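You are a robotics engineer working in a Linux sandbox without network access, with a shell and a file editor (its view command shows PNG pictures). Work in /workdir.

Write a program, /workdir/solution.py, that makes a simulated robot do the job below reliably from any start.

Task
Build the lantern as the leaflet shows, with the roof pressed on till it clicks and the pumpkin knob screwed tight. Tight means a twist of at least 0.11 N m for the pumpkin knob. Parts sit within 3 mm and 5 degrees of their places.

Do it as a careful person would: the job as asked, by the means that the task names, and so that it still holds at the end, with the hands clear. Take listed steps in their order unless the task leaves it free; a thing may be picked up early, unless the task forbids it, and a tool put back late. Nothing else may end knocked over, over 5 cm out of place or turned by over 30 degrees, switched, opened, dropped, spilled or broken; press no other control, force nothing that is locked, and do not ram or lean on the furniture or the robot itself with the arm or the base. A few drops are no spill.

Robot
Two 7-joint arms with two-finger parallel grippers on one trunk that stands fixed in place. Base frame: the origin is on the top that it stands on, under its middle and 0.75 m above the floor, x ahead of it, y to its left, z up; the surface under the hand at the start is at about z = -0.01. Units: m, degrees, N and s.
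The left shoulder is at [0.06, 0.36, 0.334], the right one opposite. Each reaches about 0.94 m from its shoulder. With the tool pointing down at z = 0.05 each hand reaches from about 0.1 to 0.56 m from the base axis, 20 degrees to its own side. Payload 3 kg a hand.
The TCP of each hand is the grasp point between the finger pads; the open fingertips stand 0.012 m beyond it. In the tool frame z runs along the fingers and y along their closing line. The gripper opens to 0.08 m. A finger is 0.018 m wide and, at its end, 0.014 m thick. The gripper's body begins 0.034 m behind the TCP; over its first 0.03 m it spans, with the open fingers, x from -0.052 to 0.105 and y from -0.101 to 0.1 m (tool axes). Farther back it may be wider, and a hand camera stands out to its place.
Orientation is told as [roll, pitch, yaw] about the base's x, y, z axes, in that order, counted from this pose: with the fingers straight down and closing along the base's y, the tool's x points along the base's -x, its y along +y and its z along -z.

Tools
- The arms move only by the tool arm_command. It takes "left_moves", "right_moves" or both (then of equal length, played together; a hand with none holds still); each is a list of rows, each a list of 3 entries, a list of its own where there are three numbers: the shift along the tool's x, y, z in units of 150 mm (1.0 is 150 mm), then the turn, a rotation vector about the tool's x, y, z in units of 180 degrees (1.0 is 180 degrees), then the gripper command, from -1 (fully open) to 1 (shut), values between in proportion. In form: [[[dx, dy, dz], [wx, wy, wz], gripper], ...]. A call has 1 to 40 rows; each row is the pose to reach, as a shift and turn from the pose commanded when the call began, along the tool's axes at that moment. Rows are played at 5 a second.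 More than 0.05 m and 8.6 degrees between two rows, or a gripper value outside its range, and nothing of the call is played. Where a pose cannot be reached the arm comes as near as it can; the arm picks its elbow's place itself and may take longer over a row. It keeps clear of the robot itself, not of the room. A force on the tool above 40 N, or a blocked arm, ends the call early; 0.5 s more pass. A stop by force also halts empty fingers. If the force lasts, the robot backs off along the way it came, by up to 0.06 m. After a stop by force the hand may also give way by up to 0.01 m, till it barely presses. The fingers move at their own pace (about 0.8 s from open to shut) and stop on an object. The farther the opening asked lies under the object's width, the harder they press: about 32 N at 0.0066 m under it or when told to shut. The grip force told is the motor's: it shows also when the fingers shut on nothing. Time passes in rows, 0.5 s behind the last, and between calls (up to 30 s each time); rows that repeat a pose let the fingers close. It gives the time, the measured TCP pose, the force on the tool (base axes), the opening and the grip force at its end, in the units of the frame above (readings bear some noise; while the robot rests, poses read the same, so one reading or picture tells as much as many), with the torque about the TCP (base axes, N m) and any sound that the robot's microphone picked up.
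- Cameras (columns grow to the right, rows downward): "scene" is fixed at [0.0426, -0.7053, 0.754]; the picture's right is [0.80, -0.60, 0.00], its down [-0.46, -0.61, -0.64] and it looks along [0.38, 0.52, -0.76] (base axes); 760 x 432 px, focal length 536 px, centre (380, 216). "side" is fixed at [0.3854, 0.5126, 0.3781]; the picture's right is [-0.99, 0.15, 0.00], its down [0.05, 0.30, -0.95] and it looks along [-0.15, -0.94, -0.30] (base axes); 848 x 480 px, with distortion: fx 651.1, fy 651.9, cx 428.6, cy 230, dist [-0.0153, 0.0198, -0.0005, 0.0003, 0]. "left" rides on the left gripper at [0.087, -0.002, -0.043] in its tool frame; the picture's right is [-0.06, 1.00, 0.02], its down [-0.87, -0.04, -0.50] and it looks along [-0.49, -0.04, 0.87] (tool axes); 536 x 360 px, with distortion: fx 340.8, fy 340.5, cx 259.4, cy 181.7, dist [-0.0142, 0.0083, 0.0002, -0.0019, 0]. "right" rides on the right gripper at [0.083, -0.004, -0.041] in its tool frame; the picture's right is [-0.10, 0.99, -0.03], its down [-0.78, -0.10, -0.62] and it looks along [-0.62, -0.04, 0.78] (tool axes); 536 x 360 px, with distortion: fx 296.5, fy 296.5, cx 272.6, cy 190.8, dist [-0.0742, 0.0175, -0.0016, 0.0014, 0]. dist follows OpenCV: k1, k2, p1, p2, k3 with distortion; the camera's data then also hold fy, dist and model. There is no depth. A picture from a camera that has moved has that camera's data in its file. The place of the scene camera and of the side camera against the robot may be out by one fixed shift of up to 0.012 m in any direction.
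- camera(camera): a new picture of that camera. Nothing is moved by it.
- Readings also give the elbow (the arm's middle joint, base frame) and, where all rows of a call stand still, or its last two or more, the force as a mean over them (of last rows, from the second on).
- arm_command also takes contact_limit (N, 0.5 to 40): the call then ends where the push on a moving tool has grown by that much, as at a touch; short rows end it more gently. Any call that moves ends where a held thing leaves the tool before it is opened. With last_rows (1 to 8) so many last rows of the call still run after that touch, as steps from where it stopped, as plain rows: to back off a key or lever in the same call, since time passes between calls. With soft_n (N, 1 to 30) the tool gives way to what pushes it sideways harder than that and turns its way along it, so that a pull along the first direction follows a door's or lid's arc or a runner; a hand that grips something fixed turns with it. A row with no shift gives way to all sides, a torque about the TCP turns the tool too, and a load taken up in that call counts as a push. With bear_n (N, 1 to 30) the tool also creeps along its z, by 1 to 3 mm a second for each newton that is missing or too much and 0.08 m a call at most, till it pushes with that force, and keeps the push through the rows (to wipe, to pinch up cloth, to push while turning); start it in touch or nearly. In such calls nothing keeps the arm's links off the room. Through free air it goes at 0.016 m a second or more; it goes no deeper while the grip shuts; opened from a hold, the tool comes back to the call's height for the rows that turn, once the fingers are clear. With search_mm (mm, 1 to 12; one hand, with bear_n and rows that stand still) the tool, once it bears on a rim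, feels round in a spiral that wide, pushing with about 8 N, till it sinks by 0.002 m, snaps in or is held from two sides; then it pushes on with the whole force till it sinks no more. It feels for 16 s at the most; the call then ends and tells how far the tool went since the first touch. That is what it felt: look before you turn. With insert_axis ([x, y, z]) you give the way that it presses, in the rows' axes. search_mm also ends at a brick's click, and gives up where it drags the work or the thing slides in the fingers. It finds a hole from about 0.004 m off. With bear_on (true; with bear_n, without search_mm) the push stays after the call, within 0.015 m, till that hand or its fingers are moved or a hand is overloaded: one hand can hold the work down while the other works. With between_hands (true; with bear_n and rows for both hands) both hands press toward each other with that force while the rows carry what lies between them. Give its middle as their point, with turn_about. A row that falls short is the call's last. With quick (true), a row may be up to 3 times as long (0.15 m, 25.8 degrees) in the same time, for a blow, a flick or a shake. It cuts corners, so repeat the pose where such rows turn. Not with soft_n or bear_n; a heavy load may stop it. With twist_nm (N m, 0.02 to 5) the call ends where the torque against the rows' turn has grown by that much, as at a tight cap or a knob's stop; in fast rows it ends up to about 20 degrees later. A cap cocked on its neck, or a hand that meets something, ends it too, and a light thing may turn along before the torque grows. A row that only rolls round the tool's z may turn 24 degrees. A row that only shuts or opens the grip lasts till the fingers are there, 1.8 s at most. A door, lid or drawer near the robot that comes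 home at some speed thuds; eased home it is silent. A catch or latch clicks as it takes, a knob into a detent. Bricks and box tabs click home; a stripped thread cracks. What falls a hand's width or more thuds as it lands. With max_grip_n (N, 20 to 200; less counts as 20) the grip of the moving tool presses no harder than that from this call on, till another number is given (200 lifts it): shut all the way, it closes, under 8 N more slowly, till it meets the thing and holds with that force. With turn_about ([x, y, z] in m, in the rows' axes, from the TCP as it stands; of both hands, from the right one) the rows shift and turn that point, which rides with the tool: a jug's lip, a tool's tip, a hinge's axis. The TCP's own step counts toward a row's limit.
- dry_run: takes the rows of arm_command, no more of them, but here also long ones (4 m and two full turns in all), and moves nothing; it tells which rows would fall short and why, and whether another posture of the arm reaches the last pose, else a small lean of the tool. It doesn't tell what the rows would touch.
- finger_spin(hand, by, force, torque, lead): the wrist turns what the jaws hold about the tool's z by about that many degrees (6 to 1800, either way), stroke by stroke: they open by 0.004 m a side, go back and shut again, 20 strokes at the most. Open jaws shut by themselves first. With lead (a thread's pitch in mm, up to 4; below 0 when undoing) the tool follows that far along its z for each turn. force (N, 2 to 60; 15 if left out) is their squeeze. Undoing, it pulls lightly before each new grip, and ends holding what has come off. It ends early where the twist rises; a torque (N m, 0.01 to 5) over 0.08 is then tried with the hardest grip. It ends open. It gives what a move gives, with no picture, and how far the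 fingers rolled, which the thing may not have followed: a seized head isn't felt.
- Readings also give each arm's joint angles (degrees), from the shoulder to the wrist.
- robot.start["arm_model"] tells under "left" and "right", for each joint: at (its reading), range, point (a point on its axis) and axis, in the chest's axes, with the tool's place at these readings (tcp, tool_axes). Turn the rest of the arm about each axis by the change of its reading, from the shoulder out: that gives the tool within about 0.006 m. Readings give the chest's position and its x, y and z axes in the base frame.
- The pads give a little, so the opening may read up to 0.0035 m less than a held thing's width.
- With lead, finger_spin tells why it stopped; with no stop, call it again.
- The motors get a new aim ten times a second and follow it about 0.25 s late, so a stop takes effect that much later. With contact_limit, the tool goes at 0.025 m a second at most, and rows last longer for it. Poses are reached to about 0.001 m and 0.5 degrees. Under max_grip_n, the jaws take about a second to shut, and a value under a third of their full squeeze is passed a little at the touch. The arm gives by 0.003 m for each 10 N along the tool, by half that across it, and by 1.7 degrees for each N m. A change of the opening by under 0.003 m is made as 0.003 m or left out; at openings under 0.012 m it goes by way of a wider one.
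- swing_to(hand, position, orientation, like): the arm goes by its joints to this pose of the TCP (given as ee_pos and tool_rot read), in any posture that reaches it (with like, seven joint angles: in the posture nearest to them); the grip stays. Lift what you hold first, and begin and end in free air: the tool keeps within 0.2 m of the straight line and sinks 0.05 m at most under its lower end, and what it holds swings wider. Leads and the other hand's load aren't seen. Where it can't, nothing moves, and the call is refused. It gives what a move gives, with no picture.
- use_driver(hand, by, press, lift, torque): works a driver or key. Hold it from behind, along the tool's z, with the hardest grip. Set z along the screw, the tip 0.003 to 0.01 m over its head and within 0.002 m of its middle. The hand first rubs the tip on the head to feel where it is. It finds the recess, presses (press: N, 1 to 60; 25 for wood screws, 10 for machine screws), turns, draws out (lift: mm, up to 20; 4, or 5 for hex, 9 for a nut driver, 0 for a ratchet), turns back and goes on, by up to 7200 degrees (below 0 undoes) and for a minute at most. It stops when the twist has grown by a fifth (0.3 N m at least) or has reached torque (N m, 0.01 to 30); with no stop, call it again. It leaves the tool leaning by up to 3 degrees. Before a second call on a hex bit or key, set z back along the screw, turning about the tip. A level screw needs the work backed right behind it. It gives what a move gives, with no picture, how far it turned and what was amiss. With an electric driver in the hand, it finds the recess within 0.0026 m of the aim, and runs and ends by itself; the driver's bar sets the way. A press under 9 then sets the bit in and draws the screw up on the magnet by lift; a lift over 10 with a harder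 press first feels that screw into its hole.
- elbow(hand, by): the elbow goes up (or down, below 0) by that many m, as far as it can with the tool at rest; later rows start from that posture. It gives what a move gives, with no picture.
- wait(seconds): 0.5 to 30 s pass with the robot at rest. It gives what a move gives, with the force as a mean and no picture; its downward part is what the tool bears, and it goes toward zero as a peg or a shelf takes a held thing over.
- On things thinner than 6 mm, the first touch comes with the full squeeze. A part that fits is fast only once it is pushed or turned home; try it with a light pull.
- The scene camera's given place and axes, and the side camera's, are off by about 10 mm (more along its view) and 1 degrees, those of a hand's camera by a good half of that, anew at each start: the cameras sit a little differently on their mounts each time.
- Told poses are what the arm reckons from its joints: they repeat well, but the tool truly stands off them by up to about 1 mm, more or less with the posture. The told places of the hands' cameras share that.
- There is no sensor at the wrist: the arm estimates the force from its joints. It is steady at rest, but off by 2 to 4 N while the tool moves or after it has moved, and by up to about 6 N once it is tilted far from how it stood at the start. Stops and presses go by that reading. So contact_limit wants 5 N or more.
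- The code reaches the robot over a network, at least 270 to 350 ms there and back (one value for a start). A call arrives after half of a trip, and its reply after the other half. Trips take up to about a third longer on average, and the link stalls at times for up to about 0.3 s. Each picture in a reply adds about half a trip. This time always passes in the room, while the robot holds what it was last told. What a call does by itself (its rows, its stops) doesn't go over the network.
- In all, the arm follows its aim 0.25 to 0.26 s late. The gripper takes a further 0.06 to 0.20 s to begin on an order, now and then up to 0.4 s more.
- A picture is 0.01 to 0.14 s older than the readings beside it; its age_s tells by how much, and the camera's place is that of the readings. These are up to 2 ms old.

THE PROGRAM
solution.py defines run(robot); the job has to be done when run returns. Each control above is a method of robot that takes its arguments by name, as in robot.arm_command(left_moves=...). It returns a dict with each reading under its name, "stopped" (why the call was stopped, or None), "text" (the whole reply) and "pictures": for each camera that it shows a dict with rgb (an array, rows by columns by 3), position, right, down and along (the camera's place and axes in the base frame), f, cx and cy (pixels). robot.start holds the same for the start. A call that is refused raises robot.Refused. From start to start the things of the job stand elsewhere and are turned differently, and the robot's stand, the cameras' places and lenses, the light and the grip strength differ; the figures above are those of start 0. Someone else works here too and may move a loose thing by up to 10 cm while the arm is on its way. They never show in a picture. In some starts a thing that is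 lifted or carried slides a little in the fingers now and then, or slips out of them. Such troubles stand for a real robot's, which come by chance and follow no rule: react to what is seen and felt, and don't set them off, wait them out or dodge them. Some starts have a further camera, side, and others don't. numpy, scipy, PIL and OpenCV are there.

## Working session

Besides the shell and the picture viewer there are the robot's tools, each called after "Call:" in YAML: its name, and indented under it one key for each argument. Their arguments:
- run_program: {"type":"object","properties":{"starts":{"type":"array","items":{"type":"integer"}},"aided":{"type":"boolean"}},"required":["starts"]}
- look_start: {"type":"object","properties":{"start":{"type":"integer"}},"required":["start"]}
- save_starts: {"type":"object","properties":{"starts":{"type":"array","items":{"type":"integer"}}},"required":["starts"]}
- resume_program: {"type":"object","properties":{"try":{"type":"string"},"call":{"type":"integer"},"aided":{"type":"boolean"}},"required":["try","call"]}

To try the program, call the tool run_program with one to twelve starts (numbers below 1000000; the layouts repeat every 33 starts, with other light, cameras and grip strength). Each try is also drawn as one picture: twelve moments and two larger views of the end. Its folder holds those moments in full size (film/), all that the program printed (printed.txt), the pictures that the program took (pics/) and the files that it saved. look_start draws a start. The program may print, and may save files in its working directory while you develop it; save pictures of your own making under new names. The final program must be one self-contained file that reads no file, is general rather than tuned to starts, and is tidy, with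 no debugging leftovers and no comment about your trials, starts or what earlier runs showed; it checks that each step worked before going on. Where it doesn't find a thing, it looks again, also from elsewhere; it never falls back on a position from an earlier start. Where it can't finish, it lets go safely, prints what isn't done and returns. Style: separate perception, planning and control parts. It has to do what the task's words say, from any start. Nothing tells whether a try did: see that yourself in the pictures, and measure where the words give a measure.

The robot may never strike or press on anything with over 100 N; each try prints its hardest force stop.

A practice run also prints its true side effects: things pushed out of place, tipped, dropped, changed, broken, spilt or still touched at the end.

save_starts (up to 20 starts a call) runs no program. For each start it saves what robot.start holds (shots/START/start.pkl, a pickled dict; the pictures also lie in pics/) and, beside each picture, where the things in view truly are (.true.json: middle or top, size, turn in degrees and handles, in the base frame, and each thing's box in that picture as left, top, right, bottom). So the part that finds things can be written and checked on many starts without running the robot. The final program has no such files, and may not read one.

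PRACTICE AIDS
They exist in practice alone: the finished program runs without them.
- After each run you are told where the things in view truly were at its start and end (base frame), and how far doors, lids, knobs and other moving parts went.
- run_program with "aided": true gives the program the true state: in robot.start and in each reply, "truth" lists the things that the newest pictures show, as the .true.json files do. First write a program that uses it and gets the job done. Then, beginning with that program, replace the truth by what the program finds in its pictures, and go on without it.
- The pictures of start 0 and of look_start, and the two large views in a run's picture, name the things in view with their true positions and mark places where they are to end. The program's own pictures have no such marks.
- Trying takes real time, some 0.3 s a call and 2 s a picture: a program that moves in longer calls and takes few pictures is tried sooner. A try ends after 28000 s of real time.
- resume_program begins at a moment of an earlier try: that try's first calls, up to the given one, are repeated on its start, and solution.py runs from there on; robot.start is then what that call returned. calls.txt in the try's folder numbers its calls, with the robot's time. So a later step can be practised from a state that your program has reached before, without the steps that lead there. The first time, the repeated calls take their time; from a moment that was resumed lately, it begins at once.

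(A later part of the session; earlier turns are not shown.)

Call:
run_program:
  starts: [380,381,382,383,384,385,386,387,388,389,390,391]

```text
start 380: the program ran to its end; ended at 90 s after 68 calls; force stops 0; side effects: none; picture: runs/061_start380/film.png
truly, at the start (base frame, m): lantern frame middle [0.305, -0.522, 0.039], turned 17.0 degrees; battery candle middle [0.122, -0.562, 0.028], turned -174.0 degrees; orange pane middle [0.362, -0.355, 0.038], turned 52.0 degrees; green pane middle [0.289, -0.299, 0.038], turned -128.0 degrees; purple pane middle [0.253, -0.271, 0.038], turned -128.0 degrees; yellow pane middle [0.329, -0.33, 0.038], turned 52.0 degrees; lantern roof middle [0.352, -0.727, 0.024], turned 178.0 degrees; pumpkin knob middle [0.143, -0.731, 0.007], turned -103.0 degrees; skeleton leg middle [0.142, -0.836, 0.038], turned -90.0 degrees; skeleton arm middle [0.219, -0.855, 0.089], turned -90.0 degrees; skeleton leg middle [0.142, -0.884, 0.038], turned -90.0 degrees; skull middle [0.023, -0.807, 0.016], turned -139.0 degrees; skeleton arm middle [0.263, -0.855, 0.089], turned -90.0 degrees; spider leaflet middle [0.617, 0.092, 0.126], turned -90.0 degrees; limb holder middle [0.219, -0.859, 0.028], turned -90.0 degrees; sweet dish middle [0.453, -0.088, 0.007], turned 96.0 degrees
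truly, at the end (base frame, m): lantern frame middle [0.305, -0.522, 0.039], turned 17.0 degrees; battery candle middle [0.122, -0.562, 0.028], turned -174.0 degrees; orange pane middle [0.362, -0.355, 0.038], turned 52.0 degrees; green pane middle [0.289, -0.299, 0.038], turned -128.0 degrees; purple pane middle [0.253, -0.271, 0.038], turned -128.0 degrees; yellow pane middle [0.329, -0.33, 0.038], turned 52.0 degrees; lantern roof middle [0.352, -0.727, 0.024], turned 178.0 degrees; pumpkin knob middle [0.143, -0.731, 0.007], turned -103.0 degrees; skeleton leg middle [0.142, -0.836, 0.038], turned -90.0 degrees; skull middle [0.023, -0.807, 0.016], turned -139.0 degrees; skeleton arm middle [0.219, -0.855, 0.089], turned -90.0 degrees; skeleton leg middle [0.142, -0.884, 0.038], turned -90.0 degrees; skeleton arm middle [0.263, -0.855, 0.089], turned -90.0 degrees; green spider leg middle [0.231, -0.121, 0.025], turned -90.0 degrees; spider body middle [0.28, 0.14, 0.018], turned -113.0 degrees; green spider leg middle [0.273, -0.121, 0.025], turned -90.0 degrees
The work had to stop: ValueError('operands could not be broadcast together with shapes (3,) (4,) ')
Not fitted: candle, yellow pane, purple pane, green pane, orange pane, roof, knob

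start 381: the program ran to its end; ended at 78 s after 65 calls; force stops 0; side effects: none; picture: runs/061_start381/film.png
truly, at the start (base frame, m): lantern frame middle [0.309, -0.186, 0.045], turned -4.0 degrees; battery candle middle [0.149, -0.157, 0.034], turned 30.0 degrees; orange pane middle [0.325, -0.399, 0.044], turned -163.0 degrees; green pane middle [0.296, -0.307, 0.044], turned -163.0 degrees; purple pane middle [0.31, -0.351, 0.044], turned -163.0 degrees; yellow pane middle [0.337, -0.439, 0.044], turned -163.0 degrees; lantern roof middle [0.138, -0.019, 0.03], turned 180.0 degrees; pumpkin knob middle [0.084, -0.139, 0.013], turned 165.0 degrees; lantern leaflet middle [0.521, -0.171, 0.132], turned -95.0 degrees; skeleton leaflet middle [0.369, -0.664, 0.132], turned -135.0 degrees; thumb knob middle [0.358, 0.067, 0.018], turned 86.0 degrees; pane holder middle [0.317, -0.375, 0.008], turned -163.0 degrees; skeleton arm middle [0.179, -0.548, 0.095], turned -91.0 degrees; skeleton arm middle [0.135, -0.547, 0.095], turned -91.0 degrees; sweet dish middle [0.395, 0.223, 0.013], turned 89.0 degrees; green spider leg middle [0.292, 0.183, 0.031], turned -91.0 degrees
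truly, at the end (base frame, m): lantern frame middle [0.309, -0.186, 0.045], turned -4.0 degrees; battery candle middle [0.149, -0.157, 0.034], turned 30.0 degrees; orange pane middle [0.325, -0.399, 0.044], turned -163.0 degrees; green pane middle [0.296, -0.307, 0.044], turned -163.0 degrees; purple pane middle [0.31, -0.351, 0.044], turned -163.0 degrees; yellow pane middle [0.337, -0.439, 0.044], turned -163.0 degrees; lantern roof middle [0.138, -0.019, 0.03], turned 180.0 degrees; pumpkin knob middle [0.084, -0.139, 0.013], turned 165.0 degrees; skeleton arm middle [0.135, -0.547, 0.095], turned -91.0 degrees; skeleton leg middle [0.057, -0.573, 0.044], turned -91.0 degrees; skeleton arm middle [0.179, -0.548, 0.095], turned -91.0 degrees; stone tomb middle [0.04, -0.747, 0.088], turned -137.0 degrees; skeleton leg middle [0.058, -0.525, 0.044], turned -91.0 degrees; green spider leg middle [0.166, 0.186, 0.031], turned -91.0 degrees; green spider leg middle [0.208, 0.185, 0.031], turned -91.0 degrees; vertebra middle [-0.016, -0.644, 0.004], turned -70.0 degrees
The work had to stop: ValueError('operands could not be broadcast together with shapes (3,) (4,) ')
Not fitted: candle, yellow pane, purple pane, green pane, orange pane, roof, knob

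start 382: the program ran to its end; ended at 90 s after 68 calls; force stops 0; side effects: none; picture: runs/061_start382/film.png
truly, at the start (base frame, m): lantern frame middle [0.231, -0.222, 0.039], turned -97.0 degrees; battery candle middle [0.423, -0.181, 0.028], turned -11.0 degrees; orange pane middle [0.403, -0.408, 0.037], turned 90.0 degrees; green pane middle [0.311, -0.408, 0.037], turned -90.0 degrees; purple pane middle [0.265, -0.408, 0.037], turned -90.0 degrees; yellow pane middle [0.361, -0.408, 0.037], turned 90.0 degrees; lantern roof middle [0.322, 0.003, 0.024], turned -97.0 degrees; pumpkin knob middle [0.193, -0.483, 0.007], turned -41.0 degrees; skeleton arm middle [0.242, -0.575, 0.088], turned -92.0 degrees; skeleton arm middle [0.198, -0.574, 0.088], turned -92.0 degrees; lantern leaflet middle [0.585, -0.198, 0.125], turned -96.0 degrees; skeleton leaflet middle [0.446, -0.767, 0.125], turned -73.0 degrees; pane holder middle [0.336, -0.408, 0.002], turned -90.0 degrees; limb holder middle [0.198, -0.578, 0.028], turned -92.0 degrees; thumb knob middle [0.448, 0.065, 0.012], turned 120.0 degrees; skeleton leg middle [0.122, -0.552, 0.037], turned -92.0 degrees
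truly, at the end (base frame, m): lantern frame middle [0.231, -0.222, 0.039], turned -97.0 degrees; battery candle middle [0.423, -0.181, 0.028], turned -11.0 degrees; orange pane middle [0.403, -0.408, 0.037], turned 90.0 degrees; green pane middle [0.311, -0.408, 0.037], turned -90.0 degrees; purple pane middle [0.265, -0.408, 0.037], turned -90.0 degrees; yellow pane middle [0.361, -0.408, 0.037], turned 90.0 degrees; lantern roof middle [0.322, 0.003, 0.024], turned -97.0 degrees; pumpkin knob middle [0.193, -0.483, 0.007], turned -41.0 degrees; skeleton arm middle [0.198, -0.574, 0.088], turned -92.0 degrees; skeleton leg middle [0.12, -0.6, 0.037], turned -92.0 degrees; skeleton leg middle [0.122, -0.552, 0.037], turned -92.0 degrees; skeleton arm middle [0.242, -0.575, 0.088], turned -92.0 degrees; stone tomb middle [0.141, -0.771, 0.082], turned -75.0 degrees; green spider leg middle [0.235, 0.159, 0.025], turned -92.0 degrees; vertebra middle [0.036, -0.646, -0.002], turned -44.0 degrees; skull middle [-0.007, -0.57, 0.015], turned -72.0 degrees
The work had to stop: ValueError('operands could not be broadcast together with shapes (3,) (4,) ')
Not fitted: candle, yellow pane, purple pane, green pane, orange pane, roof, knob

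start 383: the program ran to its end; ended at 85 s after 67 calls; force stops 0; side effects: none; picture: runs/061_start383/film.png
truly, at the start (base frame, m): lantern frame middle [0.301, -0.258, 0.039], turned -101.0 degrees; battery candle middle [0.266, -0.371, 0.029], turned 13.0 degrees; orange pane middle [0.159, -0.047, 0.038], turned 76.0 degrees; green pane middle [0.293, -0.08, 0.038], turned -104.0 degrees; purple pane middle [0.204, -0.058, 0.038], turned -104.0 degrees; yellow pane middle [0.253, -0.07, 0.038], turned 76.0 degrees; lantern roof middle [0.292, -0.474, 0.024], turned -86.0 degrees; pumpkin knob middle [0.077, -0.473, 0.008], turned -33.0 degrees; skeleton arm middle [0.266, -0.631, 0.089], turned -83.0 degrees; skeleton arm middle [0.223, -0.636, 0.089], turned -83.0 degrees; skeleton leaflet middle [0.483, -0.738, 0.126], turned -97.0 degrees; limb holder middle [0.223, -0.64, 0.028], turned -83.0 degrees; lantern leaflet middle [0.559, -0.286, 0.126], turned -89.0 degrees; skeleton leg middle [0.144, -0.626, 0.038], turned -83.0 degrees; skeleton leg middle [0.149, -0.673, 0.038], turned -83.0 degrees; stone tomb middle [0.201, -0.782, 0.083], turned -96.0 degrees
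truly, at the end (base frame, m): lantern frame middle [0.301, -0.258, 0.039], turned -101.0 degrees; battery candle middle [0.266, -0.371, 0.029], turned 13.0 degrees; orange pane middle [0.159, -0.047, 0.038], turned 76.0 degrees; green pane middle [0.293, -0.08, 0.038], turned -104.0 degrees; purple pane middle [0.204, -0.058, 0.038], turned -104.0 degrees; yellow pane middle [0.253, -0.07, 0.038], turned 76.0 degrees; lantern roof middle [0.292, -0.474, 0.024], turned -86.0 degrees; pumpkin knob middle [0.077, -0.473, 0.008], turned -33.0 degrees; skeleton leg middle [0.149, -0.673, 0.038], turned -83.0 degrees; skeleton leg middle [0.144, -0.626, 0.038], turned -83.0 degrees; skeleton arm middle [0.223, -0.636, 0.089], turned -83.0 degrees; green spider leg middle [0.149, 0.094, 0.026], turned -83.0 degrees; green spider leg middle [0.191, 0.099, 0.026], turned -83.0 degrees; skull middle [0.059, -0.73, 0.016], turned -113.0 degrees; green spider leg middle [0.233, 0.104, 0.026], turned -83.0 degrees; skeleton arm middle [0.266, -0.631, 0.089], turned -83.0 degrees
The work had to stop: ValueError('operands could not be broadcast together with shapes (3,) (4,) ')
Not fitted: candle, yellow pane, purple pane, green pane, orange pane, roof, knob

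start 384: the program ran to its end; ended at 73 s after 64 calls; force stops 0; side effects: none; picture: runs/061_start384/film.png
truly, at the start (base frame, m): lantern frame middle [0.4, -0.092, 0.043], turned -34.0 degrees; battery candle middle [0.201, -0.065, 0.032], turned -17.0 degrees; orange pane middle [0.25, 0.057, 0.041], turned 119.0 degrees; green pane middle [0.29, 0.079, 0.041], turned -61.0 degrees; purple pane middle [0.371, 0.124, 0.041], turned -61.0 degrees; yellow pane middle [0.334, 0.103, 0.041], turned 119.0 degrees; lantern roof middle [0.346, -0.308, 0.028], turned -38.0 degrees; pumpkin knob middle [0.173, -0.215, 0.011], turned -123.0 degrees; thumb knob middle [0.463, 0.198, 0.016], turned 100.0 degrees; green spider leg middle [0.361, 0.267, 0.029], turned -89.0 degrees; lantern leaflet middle [0.596, -0.094, 0.129], turned -92.0 degrees; sweet dish middle [0.459, 0.337, 0.011], turned 74.0 degrees; skeleton arm middle [0.277, -0.468, 0.092], turned -89.0 degrees; green spider leg middle [0.319, 0.266, 0.029], turned -89.0 degrees; skeleton arm middle [0.233, -0.469, 0.092], turned -89.0 degrees; pane holder middle [0.312, 0.091, 0.006], turned -61.0 degrees
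truly, at the end (base frame, m): lantern frame middle [0.4, -0.092, 0.043], turned -34.0 degrees; battery candle middle [0.201, -0.065, 0.032], turned -17.0 degrees; orange pane middle [0.25, 0.057, 0.041], turned 119.0 degrees; green pane middle [0.29, 0.079, 0.041], turned -61.0 degrees; purple pane middle [0.371, 0.124, 0.041], turned -61.0 degrees; yellow pane middle [0.334, 0.103, 0.041], turned 119.0 degrees; lantern roof middle [0.346, -0.308, 0.028], turned -38.0 degrees; pumpkin knob middle [0.173, -0.215, 0.011], turned -123.0 degrees; vertebra middle [0.017, -0.658, 0.002], turned -81.0 degrees; vertebra middle [0.065, -0.652, 0.002], turned -91.0 degrees; skeleton leg middle [0.157, -0.498, 0.041], turned -89.0 degrees; skull middle [0.062, -0.537, 0.02], turned -40.0 degrees; stone tomb middle [0.206, -0.621, 0.086], turned -90.0 degrees; skeleton arm middle [0.233, -0.469, 0.092], turned -89.0 degrees; green spider leg middle [0.235, 0.265, 0.029], turned -89.0 degrees; pane holder middle [0.312, 0.091, 0.006], turned -61.0 degrees
The work had to stop: ValueError('operands could not be broadcast together with shapes (3,) (4,) ')
Not fitted: candle, yellow pane, purple pane, green pane, orange pane, roof, knob

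start 385: the program ran to its end; ended at 80 s after 64 calls; force stops 0; side effects: none; picture: runs/061_start385/film.png
truly, at the start (base frame, m): lantern frame middle [0.243, -0.134, 0.039], turned -178.0 degrees; battery candle middle [0.325, -0.278, 0.028], turned 94.0 degrees; orange pane middle [0.383, -0.221, 0.037], turned 169.0 degrees; green pane middle [0.41, -0.085, 0.037], turned -11.0 degrees; purple pane middle [0.392, -0.175, 0.037], turned -11.0 degrees; yellow pane middle [0.402, -0.126, 0.037], turned 169.0 degrees; lantern roof middle [0.215, 0.029, 0.024], turned -177.0 degrees; pumpkin knob middle [0.201, -0.319, 0.007], turned -16.0 degrees; skeleton leaflet middle [0.482, -0.631, 0.125], turned -94.0 degrees; skeleton arm middle [0.284, -0.475, 0.088], turned -88.0 degrees; lantern leaflet middle [0.615, -0.047, 0.125], turned -93.0 degrees; skeleton arm middle [0.24, -0.477, 0.088], turned -88.0 degrees; limb holder middle [0.24, -0.481, 0.028], turned -88.0 degrees; pane holder middle [0.397, -0.151, 0.002], turned -11.0 degrees; skeleton leg middle [0.164, -0.507, 0.037], turned -88.0 degrees; skeleton leg middle [0.162, -0.459, 0.037], turned -88.0 degrees
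truly, at the end (base frame, m): lantern frame middle [0.243, -0.134, 0.039], turned -178.0 degrees; battery candle middle [0.325, -0.278, 0.028], turned 94.0 degrees; orange pane middle [0.383, -0.221, 0.037], turned 169.0 degrees; green pane middle [0.41, -0.085, 0.037], turned -11.0 degrees; purple pane middle [0.392, -0.175, 0.037], turned -11.0 degrees; yellow pane middle [0.402, -0.126, 0.037], turned 169.0 degrees; lantern roof middle [0.215, 0.029, 0.024], turned -177.0 degrees; pumpkin knob middle [0.201, -0.319, 0.007], turned -16.0 degrees; skeleton leg middle [0.164, -0.507, 0.037], turned -88.0 degrees; vertebra middle [0.016, -0.693, -0.002], turned -111.0 degrees; vertebra middle [0.003, -0.63, -0.002], turned -143.0 degrees; skull middle [0.019, -0.531, 0.015], turned -30.0 degrees; stone tomb middle [0.223, -0.696, 0.082], turned -39.0 degrees; skeleton arm middle [0.24, -0.477, 0.088], turned -88.0 degrees; skeleton leg middle [0.162, -0.459, 0.037], turned -88.0 degrees; green spider leg middle [0.232, 0.257, 0.025], turned -88.0 degrees
The work had to stop: ValueError('operands could not be broadcast together with shapes (3,) (4,) ')
Not fitted: candle, yellow pane, purple pane, green pane, orange pane, roof, knob

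start 386: the program ran to its end; ended at 81 s after 64 calls; force stops 0; side effects: none; picture: runs/061_start386/film.png
truly, at the start (base frame, m): lantern frame middle [0.318, -0.426, 0.041], turned 106.0 degrees; battery candle middle [0.018, -0.531, 0.031], turned -27.0 degrees; orange pane middle [0.344, -0.224, 0.04], turned 75.0 degrees; green pane middle [0.255, -0.201, 0.04], turned -105.0 degrees; purple pane middle [0.21, -0.189, 0.04], turned -105.0 degrees; yellow pane middle [0.303, -0.213, 0.04], turned 75.0 degrees; lantern roof middle [0.285, -0.593, 0.026], turned -90.0 degrees; pumpkin knob middle [0.1, -0.634, 0.01], turned 52.0 degrees; lantern leaflet middle [0.525, -0.427, 0.128], turned -97.0 degrees; spider leaflet middle [0.553, 0.118, 0.128], turned -83.0 degrees; sweet dish middle [0.406, -0.025, 0.01], turned 94.0 degrees; green spider leg middle [0.307, -0.074, 0.028], turned -92.0 degrees; thumb knob middle [0.341, -0.136, 0.015], turned 93.0 degrees; pane holder middle [0.279, -0.207, 0.004], turned -105.0 degrees; green spider leg middle [0.265, -0.073, 0.028], turned -92.0 degrees; spider body middle [0.317, 0.108, 0.021], turned -54.0 degrees
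truly, at the end (base frame, m): lantern frame middle [0.318, -0.426, 0.041], turned 106.0 degrees; battery candle middle [0.018, -0.531, 0.031], turned -27.0 degrees; orange pane middle [0.344, -0.224, 0.04], turned 75.0 degrees; green pane middle [0.255, -0.201, 0.04], turned -105.0 degrees; purple pane middle [0.21, -0.189, 0.04], turned -105.0 degrees; yellow pane middle [0.303, -0.213, 0.04], turned 75.0 degrees; lantern roof middle [0.285, -0.593, 0.026], turned -90.0 degrees; pumpkin knob middle [0.1, -0.634, 0.01], turned 52.0 degrees; skeleton arm middle [0.145, -0.804, 0.091], turned -92.0 degrees; skeleton leg middle [0.068, -0.781, 0.04], turned -92.0 degrees; skeleton arm middle [0.189, -0.805, 0.091], turned -92.0 degrees; skeleton leg middle [0.067, -0.829, 0.04], turned -92.0 degrees; green spider leg middle [0.181, -0.071, 0.028], turned -92.0 degrees; green spider leg middle [0.223, -0.072, 0.028], turned -92.0 degrees; limb holder middle [0.144, -0.807, 0.03], turned -92.0 degrees; green spider leg middle [0.265, -0.073, 0.028], turned -92.0 degrees
The work had to stop: ValueError('operands could not be broadcast together with shapes (3,) (4,) ')
Not fitted: candle, yellow pane, purple pane, green pane, orange pane, roof, knob

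start 387: the program ran to its end; ended at 82 s after 64 calls; force stops 0; side effects: none; picture: runs/061_start387/film.png
truly, at the start (base frame, m): lantern frame middle [0.277, -0.111, 0.038], turned -94.0 degrees; battery candle middle [0.18, -0.289, 0.027], turned 2.0 degrees; orange pane middle [0.361, -0.301, 0.036], turned -81.0 degrees; green pane middle [0.309, -0.31, 0.036], turned -81.0 degrees; purple pane middle [0.263, -0.317, 0.036], turned -81.0 degrees; yellow pane middle [0.4, -0.295, 0.036], turned -81.0 degrees; lantern roof middle [0.203, 0.057, 0.023], turned 95.0 degrees; pumpkin knob middle [0.256, -0.426, 0.006], turned 169.0 degrees; lantern leaflet middle [0.589, -0.147, 0.124], turned -89.0 degrees; skeleton leaflet middle [0.428, -0.633, 0.124], turned -111.0 degrees; skeleton arm middle [0.221, -0.494, 0.087], turned -94.0 degrees; thumb knob middle [0.457, 0.204, 0.011], turned 115.0 degrees; skeleton arm middle [0.177, -0.49, 0.087], turned -94.0 degrees; green spider leg middle [0.372, 0.231, 0.024], turned -94.0 degrees; green spider leg middle [0.33, 0.234, 0.024], turned -94.0 degrees; pane holder middle [0.334, -0.306, 0.001], turned -81.0 degrees
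truly, at the end (base frame, m): lantern frame middle [0.277, -0.111, 0.038], turned -94.0 degrees; battery candle middle [0.18, -0.289, 0.027], turned 2.0 degrees; orange pane middle [0.361, -0.301, 0.036], turned -81.0 degrees; green pane middle [0.309, -0.31, 0.036], turned -81.0 degrees; purple pane middle [0.263, -0.317, 0.036], turned -81.0 degrees; yellow pane middle [0.4, -0.295, 0.036], turned -81.0 degrees; lantern roof middle [0.203, 0.057, 0.023], turned 95.0 degrees; pumpkin knob middle [0.256, -0.426, 0.006], turned 169.0 degrees; stone tomb middle [0.135, -0.645, 0.081], turned -121.0 degrees; skeleton arm middle [0.177, -0.49, 0.087], turned -94.0 degrees; skeleton leg middle [0.098, -0.512, 0.036], turned -94.0 degrees; skeleton arm middle [0.221, -0.494, 0.087], turned -94.0 degrees; skeleton leg middle [0.102, -0.465, 0.036], turned -94.0 degrees; vertebra middle [-0.07, -0.714, -0.003], turned -143.0 degrees; vertebra middle [-0.067, -0.61, -0.003], turned -44.0 degrees; skull middle [-0.028, -0.507, 0.015], turned -141.0 degrees
The work had to stop: ValueError('operands could not be broadcast together with shapes (3,) (4,) ')
Not fitted: candle, yellow pane, purple pane, green pane, orange pane, roof, knob

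start 388: the program ran to its end; ended at 80 s after 67 calls; force stops 0; side effects: none; picture: runs/061_start388/film.png
truly, at the start (base frame, m): lantern frame middle [0.339, -0.249, 0.044], turned 168.0 degrees; battery candle middle [0.229, -0.331, 0.033], turned -124.0 degrees; orange pane middle [0.355, -0.514, 0.043], turned -5.0 degrees; green pane middle [0.368, -0.376, 0.043], turned 175.0 degrees; purple pane middle [0.364, -0.422, 0.043], turned 175.0 degrees; yellow pane middle [0.359, -0.472, 0.043], turned -5.0 degrees; lantern roof middle [0.349, -0.099, 0.029], turned -97.0 degrees; pumpkin knob middle [0.11, -0.25, 0.012], turned 106.0 degrees; skeleton arm middle [0.2, -0.627, 0.094], turned -97.0 degrees; pane holder middle [0.361, -0.447, 0.007], turned 175.0 degrees; lantern leaflet middle [0.587, -0.277, 0.131], turned -91.0 degrees; skeleton arm middle [0.156, -0.622, 0.094], turned -97.0 degrees; skeleton leaflet middle [0.383, -0.808, 0.131], turned -144.0 degrees; thumb knob middle [0.47, 0.027, 0.017], turned 34.0 degrees; limb holder middle [0.155, -0.626, 0.033], turned -97.0 degrees; green spider leg middle [0.378, 0.091, 0.03], turned -97.0 degrees
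truly, at the end (base frame, m): lantern frame middle [0.339, -0.249, 0.044], turned 168.0 degrees; battery candle middle [0.229, -0.331, 0.033], turned -124.0 degrees; orange pane middle [0.355, -0.514, 0.043], turned -5.0 degrees; green pane middle [0.368, -0.376, 0.043], turned 175.0 degrees; purple pane middle [0.364, -0.422, 0.043], turned 175.0 degrees; yellow pane middle [0.359, -0.472, 0.043], turned -5.0 degrees; lantern roof middle [0.349, -0.099, 0.029], turned -97.0 degrees; skeleton arm middle [0.156, -0.622, 0.094], turned -97.0 degrees; skeleton leg middle [0.076, -0.641, 0.043], turned -97.0 degrees; skeleton arm middle [0.2, -0.627, 0.094], turned -97.0 degrees; skeleton leg middle [0.082, -0.593, 0.043], turned -97.0 degrees; green spider leg middle [0.253, 0.105, 0.03], turned -97.0 degrees; green spider leg middle [0.295, 0.101, 0.03], turned -97.0 degrees; stone tomb middle [0.125, -0.768, 0.087], turned -134.0 degrees; limb holder middle [0.155, -0.626, 0.033], turned -97.0 degrees; green spider leg middle [0.337, 0.096, 0.03], turned -97.0 degrees
The work had to stop: ValueError('operands could not be broadcast together with shapes (3,) (4,) ')
Not fitted: candle, yellow pane, purple pane, green pane, orange pane, roof, knob

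start 389: the program ran to its end; ended at 80 s after 67 calls; force stops 0; side effects: none; picture: runs/061_start389/film.png
truly, at the start (base frame, m): lantern frame middle [0.148, -0.166, 0.042], turned 32.0 degrees; battery candle middle [0.311, -0.008, 0.031], turned 142.0 degrees; orange pane middle [0.204, 0.089, 0.04], turned -94.0 degrees; green pane middle [0.246, 0.086, 0.04], turned -94.0 degrees; purple pane middle [0.108, 0.097, 0.04], turned -94.0 degrees; yellow pane middle [0.154, 0.093, 0.04], turned -94.0 degrees; lantern roof middle [0.254, -0.343, 0.027], turned -176.0 degrees; pumpkin knob middle [0.337, -0.16, 0.01], turned -135.0 degrees; lantern leaflet middle [0.51, -0.087, 0.128], turned -84.0 degrees; skeleton leaflet middle [0.469, -0.593, 0.128], turned -131.0 degrees; skeleton arm middle [0.253, -0.469, 0.091], turned -83.0 degrees; skeleton arm middle [0.21, -0.474, 0.091], turned -83.0 degrees; limb holder middle [0.21, -0.478, 0.031], turned -83.0 degrees
truly, at the end (base frame, m): lantern frame middle [0.148, -0.166, 0.042], turned 32.0 degrees; battery candle middle [0.311, -0.008, 0.031], turned 142.0 degrees; orange pane middle [0.204, 0.089, 0.04], turned -94.0 degrees; green pane middle [0.246, 0.086, 0.04], turned -94.0 degrees; purple pane middle [0.108, 0.097, 0.04], turned -94.0 degrees; yellow pane middle [0.154, 0.093, 0.04], turned -94.0 degrees; lantern roof middle [0.254, -0.343, 0.027], turned -176.0 degrees; pumpkin knob middle [0.337, -0.16, 0.01], turned -135.0 degrees; stone tomb middle [0.131, -0.653, 0.085], turned -69.0 degrees; skeleton leg middle [0.136, -0.511, 0.04], turned -83.0 degrees; pane holder middle [0.179, 0.091, 0.005], turned -94.0 degrees; vertebra middle [0.026, -0.651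, 0.001], turned -85.0 degrees; vertebra middle [-0.013, -0.622, 0.001], turned -93.0 degrees; skeleton arm middle [0.21, -0.474, 0.091], turned -83.0 degrees; skull middle [0.004, -0.519, 0.019], turned -120.0 degrees; skeleton leg middle [0.131, -0.464, 0.04], turned -83.0 degrees
The work had to stop: ValueError('operands could not be broadcast together with shapes (3,) (4,) ')
Not fitted: candle, yellow pane, purple pane, green pane, orange pane, roof, knob

start 390: the program ran to its end; ended at 89 s after 68 calls; force stops 0; side effects: none; picture: runs/061_start390/film.png
truly, at the start (base frame, m): lantern frame middle [0.291, -0.127, 0.04], turned -98.0 degrees; battery candle middle [0.174, -0.101, 0.029], turned 24.0 degrees; orange pane middle [0.271, -0.321, 0.039], turned 98.0 degrees; green pane middle [0.367, -0.308, 0.039], turned 98.0 degrees; purple pane middle [0.317, -0.315, 0.039], turned -82.0 degrees; yellow pane middle [0.408, -0.303, 0.039], turned -82.0 degrees; lantern roof middle [0.243, 0.055, 0.025], turned 87.0 degrees; pumpkin knob middle [0.156, -0.254, 0.008], turned 15.0 degrees; lantern leaflet middle [0.562, -0.181, 0.127], turned -88.0 degrees; skeleton arm middle [0.22, -0.493, 0.09], turned -90.0 degrees; skeleton arm middle [0.176, -0.493, 0.09], turned -90.0 degrees; skeleton leaflet middle [0.398, -0.63, 0.127], turned -115.0 degrees; limb holder middle [0.176, -0.497, 0.029], turned -90.0 degrees; thumb knob middle [0.387, 0.144, 0.013], turned 44.0 degrees; skeleton leg middle [0.099, -0.473, 0.039], turned -90.0 degrees; pane holder middle [0.342, -0.312, 0.003], turned -82.0 degrees
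truly, at the end (base frame, m): lantern frame middle [0.291, -0.127, 0.04], turned -98.0 degrees; battery candle middle [0.174, -0.101, 0.029], turned 24.0 degrees; orange pane middle [0.271, -0.321, 0.039], turned 98.0 degrees; green pane middle [0.367, -0.308, 0.039], turned 98.0 degrees; purple pane middle [0.317, -0.315, 0.039], turned -82.0 degrees; yellow pane middle [0.408, -0.303, 0.039], turned -82.0 degrees; lantern roof middle [0.243, 0.055, 0.025], turned 87.0 degrees; pumpkin knob middle [0.156, -0.254, 0.008], turned 15.0 degrees; stone tomb middle [0.134, -0.639, 0.083], turned -69.0 degrees; skeleton leg middle [0.099, -0.521, 0.039], turned -90.0 degrees; skeleton arm middle [0.176, -0.493, 0.09], turned -90.0 degrees; skull middle [0.002, -0.564, 0.017], turned -54.0 degrees; skeleton leg middle [0.099, -0.473, 0.039], turned -90.0 degrees; skeleton arm middle [0.22, -0.493, 0.09], turned -90.0 degrees; vertebra middle [-0.042, -0.623, -0.001], turned -59.0 degrees; vertebra middle [-0.056, -0.71, -0.001], turned -100.0 degrees
The work had to stop: ValueError('operands could not be broadcast together with shapes (3,) (4,) ')
Not fitted: candle, yellow pane, purple pane, green pane, orange pane, roof, knob

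start 391: the program ran to its end; ended at 81 s after 67 calls; force stops 0; side effects: none; picture: runs/061_start391/film.png
truly, at the start (base frame, m): lantern frame middle [0.356, -0.251, 0.042], turned -173.0 degrees; battery candle middle [0.202, -0.297, 0.031], turned 94.0 degrees; orange pane middle [0.351, -0.092, 0.04], turned -82.0 degrees; green pane middle [0.256, -0.105, 0.04], turned -82.0 degrees; purple pane middle [0.392, -0.086, 0.04], turned -82.0 degrees; yellow pane middle [0.301, -0.099, 0.04], turned -82.0 degrees; lantern roof middle [0.351, -0.474, 0.027], turned 119.0 degrees; pumpkin knob middle [0.172, -0.418, 0.01], turned -67.0 degrees; lantern leaflet middle [0.606, -0.144, 0.128], turned -77.0 degrees; skeleton arm middle [0.318, -0.63, 0.091], turned -84.0 degrees; skeleton arm middle [0.274, -0.635, 0.091], turned -84.0 degrees; limb holder middle [0.274, -0.639, 0.031], turned -84.0 degrees; skeleton leg middle [0.195, -0.624, 0.04], turned -84.0 degrees; skeleton leg middle [0.201, -0.671, 0.04], turned -84.0 degrees; thumb knob middle [0.378, 0.028, 0.015], turned 85.0 degrees; skeleton leaflet middle [0.537, -0.748, 0.128], turned -101.0 degrees
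truly, at the end (base frame, m): lantern frame middle [0.356, -0.251, 0.042], turned -173.0 degrees; battery candle middle [0.202, -0.297, 0.031], turned 94.0 degrees; orange pane middle [0.351, -0.092, 0.04], turned -82.0 degrees; green pane middle [0.256, -0.105, 0.04], turned -82.0 degrees; purple pane middle [0.392, -0.086, 0.04], turned -82.0 degrees; yellow pane middle [0.301, -0.099, 0.04], turned -82.0 degrees; lantern roof middle [0.351, -0.474, 0.027], turned 119.0 degrees; pumpkin knob middle [0.172, -0.418, 0.01], turned -67.0 degrees; green spider leg middle [0.208, 0.096, 0.028], turned -84.0 degrees; skeleton leg middle [0.201, -0.671, 0.04], turned -84.0 degrees; skeleton leg middle [0.195, -0.624, 0.04], turned -84.0 degrees; skull middle [0.051, -0.71, 0.018], turned -128.0 degrees; green spider leg middle [0.25, 0.1, 0.028], turned -84.0 degrees; skeleton arm middle [0.274, -0.635, 0.091], turned -84.0 degrees; green spider leg middle [0.292, 0.105, 0.028], turned -84.0 degrees; vertebra middle [0.095, -0.767, 0.001], turned -70.0 degrees
The work had to stop: ValueError('operands could not be broadcast together with shapes (3,) (4,) ')
Not fitted: candle, yellow pane, purple pane, green pane, orange pane, roof, knob
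```

```bash
cd /workdir && grep -n "likeness" solution.py; python3 - <<'E'
import ast,collections
t=ast.parse(open('solution.py').read())
def dups(body,where):
    c=collections.Counter()
    for n in body:
        if isinstance(n,(ast.FunctionDef,ast.ClassDef)): c[n.name]+=1
        elif isinstance(n,ast.Assign):
            for tg in n.targets:
                for m in ast.walk(tg):
                    if isinstance(m,ast.Name) and isinstance(m.ctx,ast.Store): c[m.id]+=1
    print(where,[k for k,v in c.items() if v>1]) if any(v>1 for v in c.values()) else None
dups(t.body,'top')
for n in t.body:
    if isinstance(n,ast.ClassDef): dups(n.body,n.name)
E
python3 -m pyflakes --version; cat mk
```

```text
520:def likeness(colour, rgb):
534:def likenesses(colours, rgb):
538:        like[colours == colour] = likeness(colour, rgb[colours == colour])
609:        like = likenesses(colours, profile ** (1 / GAMMA))
790:            total[shown] += likeness(colour, view.colours(pixels[shown]))
826:        like = likenesses(colours, view.colours(pixels))
895:    explained = np.isfinite(depths.min(0)) * likenesses(np.choose(depths.argmin(0), colours), rgb.reshape(-1, 3))
896:    like = likeness(SHAPES[name].solids[0].colour, rgb)
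1568:def likeness(tools, poses):
1641:        costs += 8 * likeness(flat[:, -1], self.refused[hand])
1784:            costs += 3 * likeness(grips.tools, self.given_up[taker, name])
top ['likeness']
#!/bin/bash
# mk [extra files]: builds solution.py from src plus extras; without extras, the DEBUG lines are left out
cd /workdir
if [ $# = 0 ]; then cat src/*.py | grep -v '^ *DEBUG(' > solution.py; else cat src/*.py "$@" > solution.py; fi
python3 -m py_compile solution.py
python3.13: No module named pyflakes
```

```bash
cd /workdir && grep -n "nearness\|count_near" solution.py; sed -i 's/def likeness(tools, poses)/def count_near(tools, poses)/; s/8 \* likeness(flat/8 * count_near(flat/; s/3 \* likeness(grips/3 * count_near(grips/' src/32_planner.py && cat > names.py <<'E'
import ast,collections,builtins,symtable,sys
src=open('/workdir/solution.py').read(); t=ast.parse(src); bad=False
def dups(body,where):
    global bad
    c=collections.Counter()
    for n in body:
        if isinstance(n,(ast.FunctionDef,ast.ClassDef)): c[n.name]+=1
        elif isinstance(n,ast.Assign):
            for tg in n.targets:
                for m in ast.walk(tg):
                    if isinstance(m,ast.Name) and isinstance(m.ctx,ast.Store): c[m.id]+=1
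    if any(v>1 for v in c.values()): print('DUPLICATE',where,[k for k,v in c.items() if v>1]); bad=True
dups(t.body,'top')
for n in t.body:
    if isinstance(n,ast.ClassDef): dups(n.body,n.name)
top=symtable.symtable(src,'s','exec'); known={s.get_name() for s in top.get_symbols() if s.is_assigned() or s.is_imported() or s.is_namespace()}|set(dir(builtins))
def walk(tb):
    global bad
    for s in tb.get_symbols():
        if s.is_global() and s.is_referenced() and s.get_name() not in known: print('UNDEFINED',tb.get_name(),s.get_name()); bad=True
    for c in tb.get_children(): walk(c)
walk(top)
used={n.id for n in ast.walk(t) if isinstance(n,ast.Name) and isinstance(n.ctx,ast.Load)}|{n.attr for n in ast.walk(t) if isinstance(n,ast.Attribute)}
print('unused:',sorted({n.name for n in ast.walk(t) if isinstance(n,(ast.FunctionDef,ast.ClassDef))}-used-{'run','__init__'}), sorted(k for k in known-set(dir(builtins))-used-{'run'}))
sys.exit(bad)
E
echo '
[ $# = 0 ] && python3 names.py' >> mk && ./mk; grep -n "count_near\|likeness(" solution.py; md5sum solution.py; awk 'length>120' solution.py | wc -l; sed -n 1560,1800p solution.py
```

```text
unused: [] []
520:def likeness(colour, rgb):
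538:        like[colours == colour] = likeness(colour, rgb[colours == colour])
790:            total[shown] += likeness(colour, view.colours(pixels[shown]))
896:    like = likeness(SHAPES[name].solids[0].colour, rgb)
1568:def count_near(tools, poses):
1641:        costs += 8 * count_near(flat[:, -1], self.refused[hand])
1784:            costs += 3 * count_near(grips.tools, self.given_up[taker, name])
6dd7bc99a6a55bf14497cefe33c248f6  solution.py
0
def cheapest(moves):
    return min(filter(None, moves), key=lambda move: move.cost, default=None)


def price(move, most=np.inf):
    return most if move is None else min(move.cost, most)


def count_near(tools, poses):
    """For each tool pose, how many of the given poses it is close to; those a little way off count in part."""
    return sum(ramp(np.linalg.norm((tools - one) * (1, 1, 1, 15), axis=(-2, -1)), 0.5, 0) for one in poses)


def batches(costs, size):
    """Slices of growing length through rising costs, each with its least cost."""
    start, most = 0, 16 * size
    while start < len(costs):
        yield costs[start], slice(start, start + size)
        start, size = start + size, min(2 * size, most)


def best_move(name, grips, place, judge):
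    """The cheapest move with one of the grips, or None. The judge gives costs and postures for a hand and holds."""
    best = None
    for (least, batch), hand in itertools.product(batches(grips.costs, 1), HANDS):
        if least > price(best):
            break
        costs, postures = judge(hand, grips.tools[batch])
        costs += grips.costs[batch, None]
        k = np.unravel_index(costs.argmin(), costs.shape)
        if costs[k] < price(best):
            best = Move(costs[k], hand, name, grips.width, grips.tools[batch][k], place, postures[k])
    return best


class Planner:
    """Chooses hands, grasps, postures and points of view."""

    def __init__(self, arms, scene):
        self.arms, self.scene = arms, scene
        self.refused = {hand: [] for hand in HANDS}
        self.given_up = defaultdict(list)  # for a hand and a part, the grasps out of which it was handed over
        shapes = np.array([(0, -25, 0, -115, 0, 95, 0), (0, -10, 0, -50, 0, 80, 0)]) * DEG
        self.parks = {hand: np.array([shape + np.eye(7)[0] * arm.outward * bearing * DEG
                                      for shape in shapes for bearing in (0, 25, 50, 75, 100)])
                      for hand, arm in arms.items()}

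    def space(self, hand, opening, other_q=None, without=(), wary=False):
        """The room for one arm and its load; with no posture given, the other arm is expected to make way."""
        arm, neighbour, scene = self.arms[hand], self.arms[other(hand)], self.scene
        fixed, held = [POLE, neighbour.foot], scene.held(hand)
        if other_q is not None:
            fixed.append(neighbour.balls(other_q).reshape(-1, 4) + (0, 0, 0, 0.01))
        load = carried(inverse(scene.grasp(held)), SHAPES[held].balls) if held and held not in without else []
        plates = [arm.plate, neighbour.plate] if scene.caution else []
        points = np.vstack([scene.obstacles([held, *without], wary), POLE_FOOT.skin, *plates])
        return Space(arm, opening, load, points, scene.level() if scene.mapped else TALLEST,
                     np.vstack(fixed), np.vstack([arm.keep_out, neighbour.keep_out]))

    def setting_space(self, hand, name, width):
        """The room for setting a part down and easing the fingers off it."""
        return self.space(hand, width + 0.01, without=[name])

    def room_between(self, hand, postures, other_postures):
        """The gap between a run of postures of the hand's arm and each of the other arm's postures."""
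        balls = self.arms[hand].balls(postures)
        return np.stack([between(balls, rest).min(-1) for rest in self.arms[other(hand)].balls(other_postures)], -1)

    def resting_postures(self, hand, q, other_postures):
        """The postures in which the arm is out of the other's way, best first."""
        parks = self.parks[hand]
        costs = (3 * crowding(self.room_between(other(hand), other_postures, parks), 0.02, 0.15)
                 + 0.3 * np.linalg.norm(parks - q, axis=1))
        return parks[np.argsort(costs)[:np.isfinite(costs).sum()]]

    def _reach(self, hand, space, track, roll=0.0):
        tracks = np.stack(track, -3)
        flat = tracks.reshape((-1,) + tracks.shape[-3:])
        costs, postures = space.reach(flat, roll)
        live = np.isfinite(costs)
        costs[live] += crowding(self.room_between(hand, postures[live], self.parks[other(hand)]).max(-1), 0.025, 0.07)
        costs += 8 * count_near(flat[:, -1], self.refused[hand])
        return costs.reshape(tracks.shape[:-3]), postures.reshape(tracks.shape[:-2] + (7,))

    def _picks(self, hand, space, name, source, holds):
        tools = source @ holds
        costs, postures = self._reach(hand, space, [backed(tools, APPROACH), backed(tools, NEAR),
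                                                    shifted(tools, HOP * UP), tools])
        live = np.isfinite(costs) & (tools[..., 2, 2] > -0.999) & (name not in PANES)
        for distance in (NEAR, APPROACH):
            swept = carried(shifted(source, HOP * UP - distance * tools[live, :3, 2]), SHAPES[name].balls)
            costs[live] += crowding(space.gaps(swept).min(-1), -0.003, 0.005)
        return costs, postures

    def _placings(self, hand, space, name, tools, final):
        screwed = final and name == "knob"
        track = [shifted(tools, share * HANDLING[name].lift * UP) for share in (1, 0.4, 0)]
        costs, postures = self._reach(hand, space, track, screwed * (STROKE[0] + 10 * DEG))
        if final and name == "candle":
            eyes = (inverse(self.scene.place("frame")) @ tools @ self.arms[hand].bracket)[..., :3, 3]
            costs += 2 * SHAPES["frame"].hides(0.03 * UP, eyes.reshape(-1, 3)).reshape(costs.shape)
        if final and name in ("roof", "knob"):
            square = (tools[..., 2, 2] < -np.cos(7 * DEG))
            costs += np.where(square, 0, np.inf if screwed else 4)
        if screwed:
            costs += crowding(space.hand_room(tools[..., None, :, :] @ pose(rot=turn(2, STROKE))).min(-1), 0.003, 0.025)
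        return costs, postures

    def _arrivals(self, hand, space, name, goal, holds, final=True):
        """The cost of setting the part down with each of the holds, turned in the best of the ways that look alike."""
        costs = self._placings(hand, space, name, goal @ holds, final)[0]
        return np.tile(costs.reshape(len(costs), SYMMETRY[name], -1).min(1), SYMMETRY[name])

    def transfer(self, name, source, goal, final=True, grips=None):
        """The best way to take the part at the source and set it down at the goal; either may be left out."""
        grips = grips or grasps(name)
        spaces = {hand: self.space(hand, opening_for(grips.width), without=[name]) for hand in HANDS}
        if name == "knob" and final and goal is not None:
            grips = Grips(grips.width, grips.costs[:1], grips.tools[:1])

        def judge(hand, holds):
            costs, postures = np.zeros(holds.shape[:2]), np.zeros(holds.shape[:2])
            if source is not None:
                costs, postures = self._picks(hand, spaces[hand], name, source, holds)
            live = np.isfinite(costs).any(1)
            if goal is not None and live.any():
                costs[live] += self._arrivals(hand, spaces[hand], name, goal, holds[live], final)
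            return costs, postures

        return best_move(name, grips, goal, judge)

    def retrieve(self, name):
        """The best way to get the part into a hand at all."""
        best = None
        for grips in (grasps(name), *makeshift_grasps(name)):
            if grips.costs[0] < price(best):
                best = cheapest([best, self.transfer(name, self.scene.place(name), None, grips=grips)])
        return best

    def set_down(self, hand, name, width, grasp, place, final, attitude=pose()):
        """The best way for the hand to have the part at the place with that grasp, or None."""
        turns, space = place @ spins(SYMMETRY[name]), self.setting_space(hand, name, width)
        goals = turns @ attitude
        costs, postures = self._placings(hand, space, name, goals @ grasp, final)
        if name == "knob" and lean_of(attitude) > DEG:
            costs += 3 * self._reach(hand, space, [turns @ righting_grip(attitude)])[0].clip(0, 6)
        k = costs.argmin()
        return Move(costs[k], hand, name, width, grasp, goals[k], postures[k]) if costs[k] < np.inf else None

    def stopover(self, hand, spots, choices):
        """The move that sets the held part on a spot, in the first of the attitudes that will do; or None."""
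        scene, name = self.scene, self.scene.held(hand)
        for attitude in choices:
            moves = filter(None, (self.set_down(hand, name, scene.held_width, scene.grasp(name), spot, False, attitude)
                                  for spot in spots))
            if move := cheapest(moves) if lean_of(attitude) > DEG else next(moves, None):
                return move
        return None

    def return_to(self, name):
        """The best way for a hand to go on working on a part that is in its seat, or None."""
        seat = self.scene.seat(name)
        return cheapest(self.set_down(hand, name, WIDTHS[name], plain_grasp(name), seat, True) for hand in HANDS)

    def floor_plan(self, without):
        """All that stands on the table but for one thing, as seen from above."""
        feet = [arm.shoulder + 0.08 * spins(48)[:, :3, 0] for arm in self.arms.values()]
        return cKDTree(np.vstack([self.scene.obstacles([without]), POLE_FOOT.skin, *feet])[:, :2])

    def free_spots(self, name, count=8):
        """Places where the part could stand clear of everything and is easy to reach."""
        spots = table_grid([(0.1, -0.75), (0.46, 0.3)], 0.01, self.scene.level()).reshape(-1, 3)
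        room = self.floor_plan(name).query(spots[:, :2])[0] - np.linalg.norm(SHAPES[name].skin[:, :2], axis=1).max()
        reaches = np.array([np.linalg.norm((spots - arm.shoulder)[:, :2], axis=1) for arm in self.arms.values()])
        cost = crowding(room, 0.01, 0.07) + crowding(reaches.min(0), 0.2, 0.34) + ramp(reaches.max(0), 0.68, 0.79)
        chosen = []
        while len(chosen) < count and np.isfinite(cost).any():
            chosen.append(spots[cost.argmin()])
            cost[np.linalg.norm(spots - chosen[-1], axis=1) < 0.07] = np.inf
        return [pose(spot) for spot in chosen]

    def relay(self, name):
        """The best way to bring the part to a free spot from which it can be fitted."""
        source, seat = self.scene.place(name), self.scene.seat(name)
        best, pick = None, price(self.transfer(name, source, None))
        onward = [(price(self.transfer(name, spot, seat)), spot) for spot in self.free_spots(name) if pick < np.inf]
        for cost, spot in sorted(onward, key=lambda entry: entry[0]):
            if cost + pick + 1 < price(best):
                move = self.transfer(name, source, spot, False)
                if cost + price(move) < price(best):
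                    best = move._replace(cost=cost + move.cost)
        return best

    def _meeting(self, name, holds):
        """Moves that bring the hands to the part in the air, each hand with its (width, grasp); or None."""
        wrists = [backed(holds[hand][1], 0.2)[:3, 3] for hand in HANDS]
        across, sideways = unit(wrists[0] - wrists[1]), np.array([0, 1.0, 0])
        x, y, z, swivel, spin = mixes((0.28, 0.4), both_ways(0, 0.12), (0.22, 0.36),
                                      both_ways(0, 30), range(0, 360, 30))
        facing = rot_exp(np.pi * unit(across + sideways + 1e-6))
        places = (pose(np.column_stack([x, y, z]), turn(2, swivel * DEG) @ turn(1, spin * DEG) @ facing)
                  @ pose(-SHAPES[name].middle))
        costs, postures = 2 * z, {hand: np.zeros((len(z), 2, 7)) for hand in HANDS}
        for hand, (_, grasp) in holds.items():
            live = np.isfinite(costs)
            track = [backed(places[live] @ grasp, distance) for distance in (APPROACH, 0)]
            extra, postures[hand][live] = self._reach(hand, self.space(hand, 0.08, without=[name]), track)
            costs[live] += extra
        for k in np.argsort(costs)[:np.isfinite(costs).sum()]:
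            pairs = itertools.permutations(self.arms[hand].balls(postures[hand][k]) for hand in HANDS)
            if min(between(one[:, :Arm.LINK_BALLS], two.reshape(-1, 4)).min() for one, two in pairs) > 0.04:
                return [Move(costs[k], hand, name, *holds[hand], places[k], postures[hand][k]) for hand in holds]
        return None

    def handover(self, giver, name):
        """Moves of the giver and the taker that leave the part in a grasp for its seat, or else with its top free."""
        scene, taker, options = self.scene, other(giver), []
        held, opening = scene.grasp(name), opening_for(WIDTHS[name])
        giving = np.vstack([carried(backed(held, distance), self.arms[giver].gripper(opening_for(scene.held_width)))
                            for distance in (0, NEAR)])
        for last, grips in zip((True, False), (grasps(name), *makeshift_grasps(name))):
            rooms = [between(carried(backed(grips.tools, distance), self.arms[taker].gripper(opening)), giving)
                     for distance in (0, NEAR, APPROACH)]
            costs = grips.costs[:, None] + 3 * crowding(np.min(rooms, axis=0), 0.008, 0.03)
            costs += 3 * count_near(grips.tools, self.given_up[taker, name])
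            live = np.isfinite(costs).any(1)
            if last and live.any():
                space = self.setting_space(taker, name, WIDTHS[name])
                costs[live] += self._arrivals(taker, space, name, scene.seat(name), grips.tools[live])
            elif not last:
                costs += 3 - grips.tools[..., 2, 2]
            options += [(costs[k], grips.tools[k]) for k in zip(*np.nonzero(costs < np.inf))]
        meetings = (self._meeting(name, {giver: (scene.held_width, held), taker: (WIDTHS[name], grasp)})
                    for _, grasp in sorted(options, key=lambda option: option[0])[:10])
        return next(filter(None, meetings), None)

    def trouble(self, name):
        """How hard it is to get the part to its seat. A pane cannot be set down on the way, only handed over."""
        seat = self.scene.seat(name)
        direct = price(self.transfer(name, self.scene.place(name), seat)) if name in PANES else np.inf
        if direct < 8:
```

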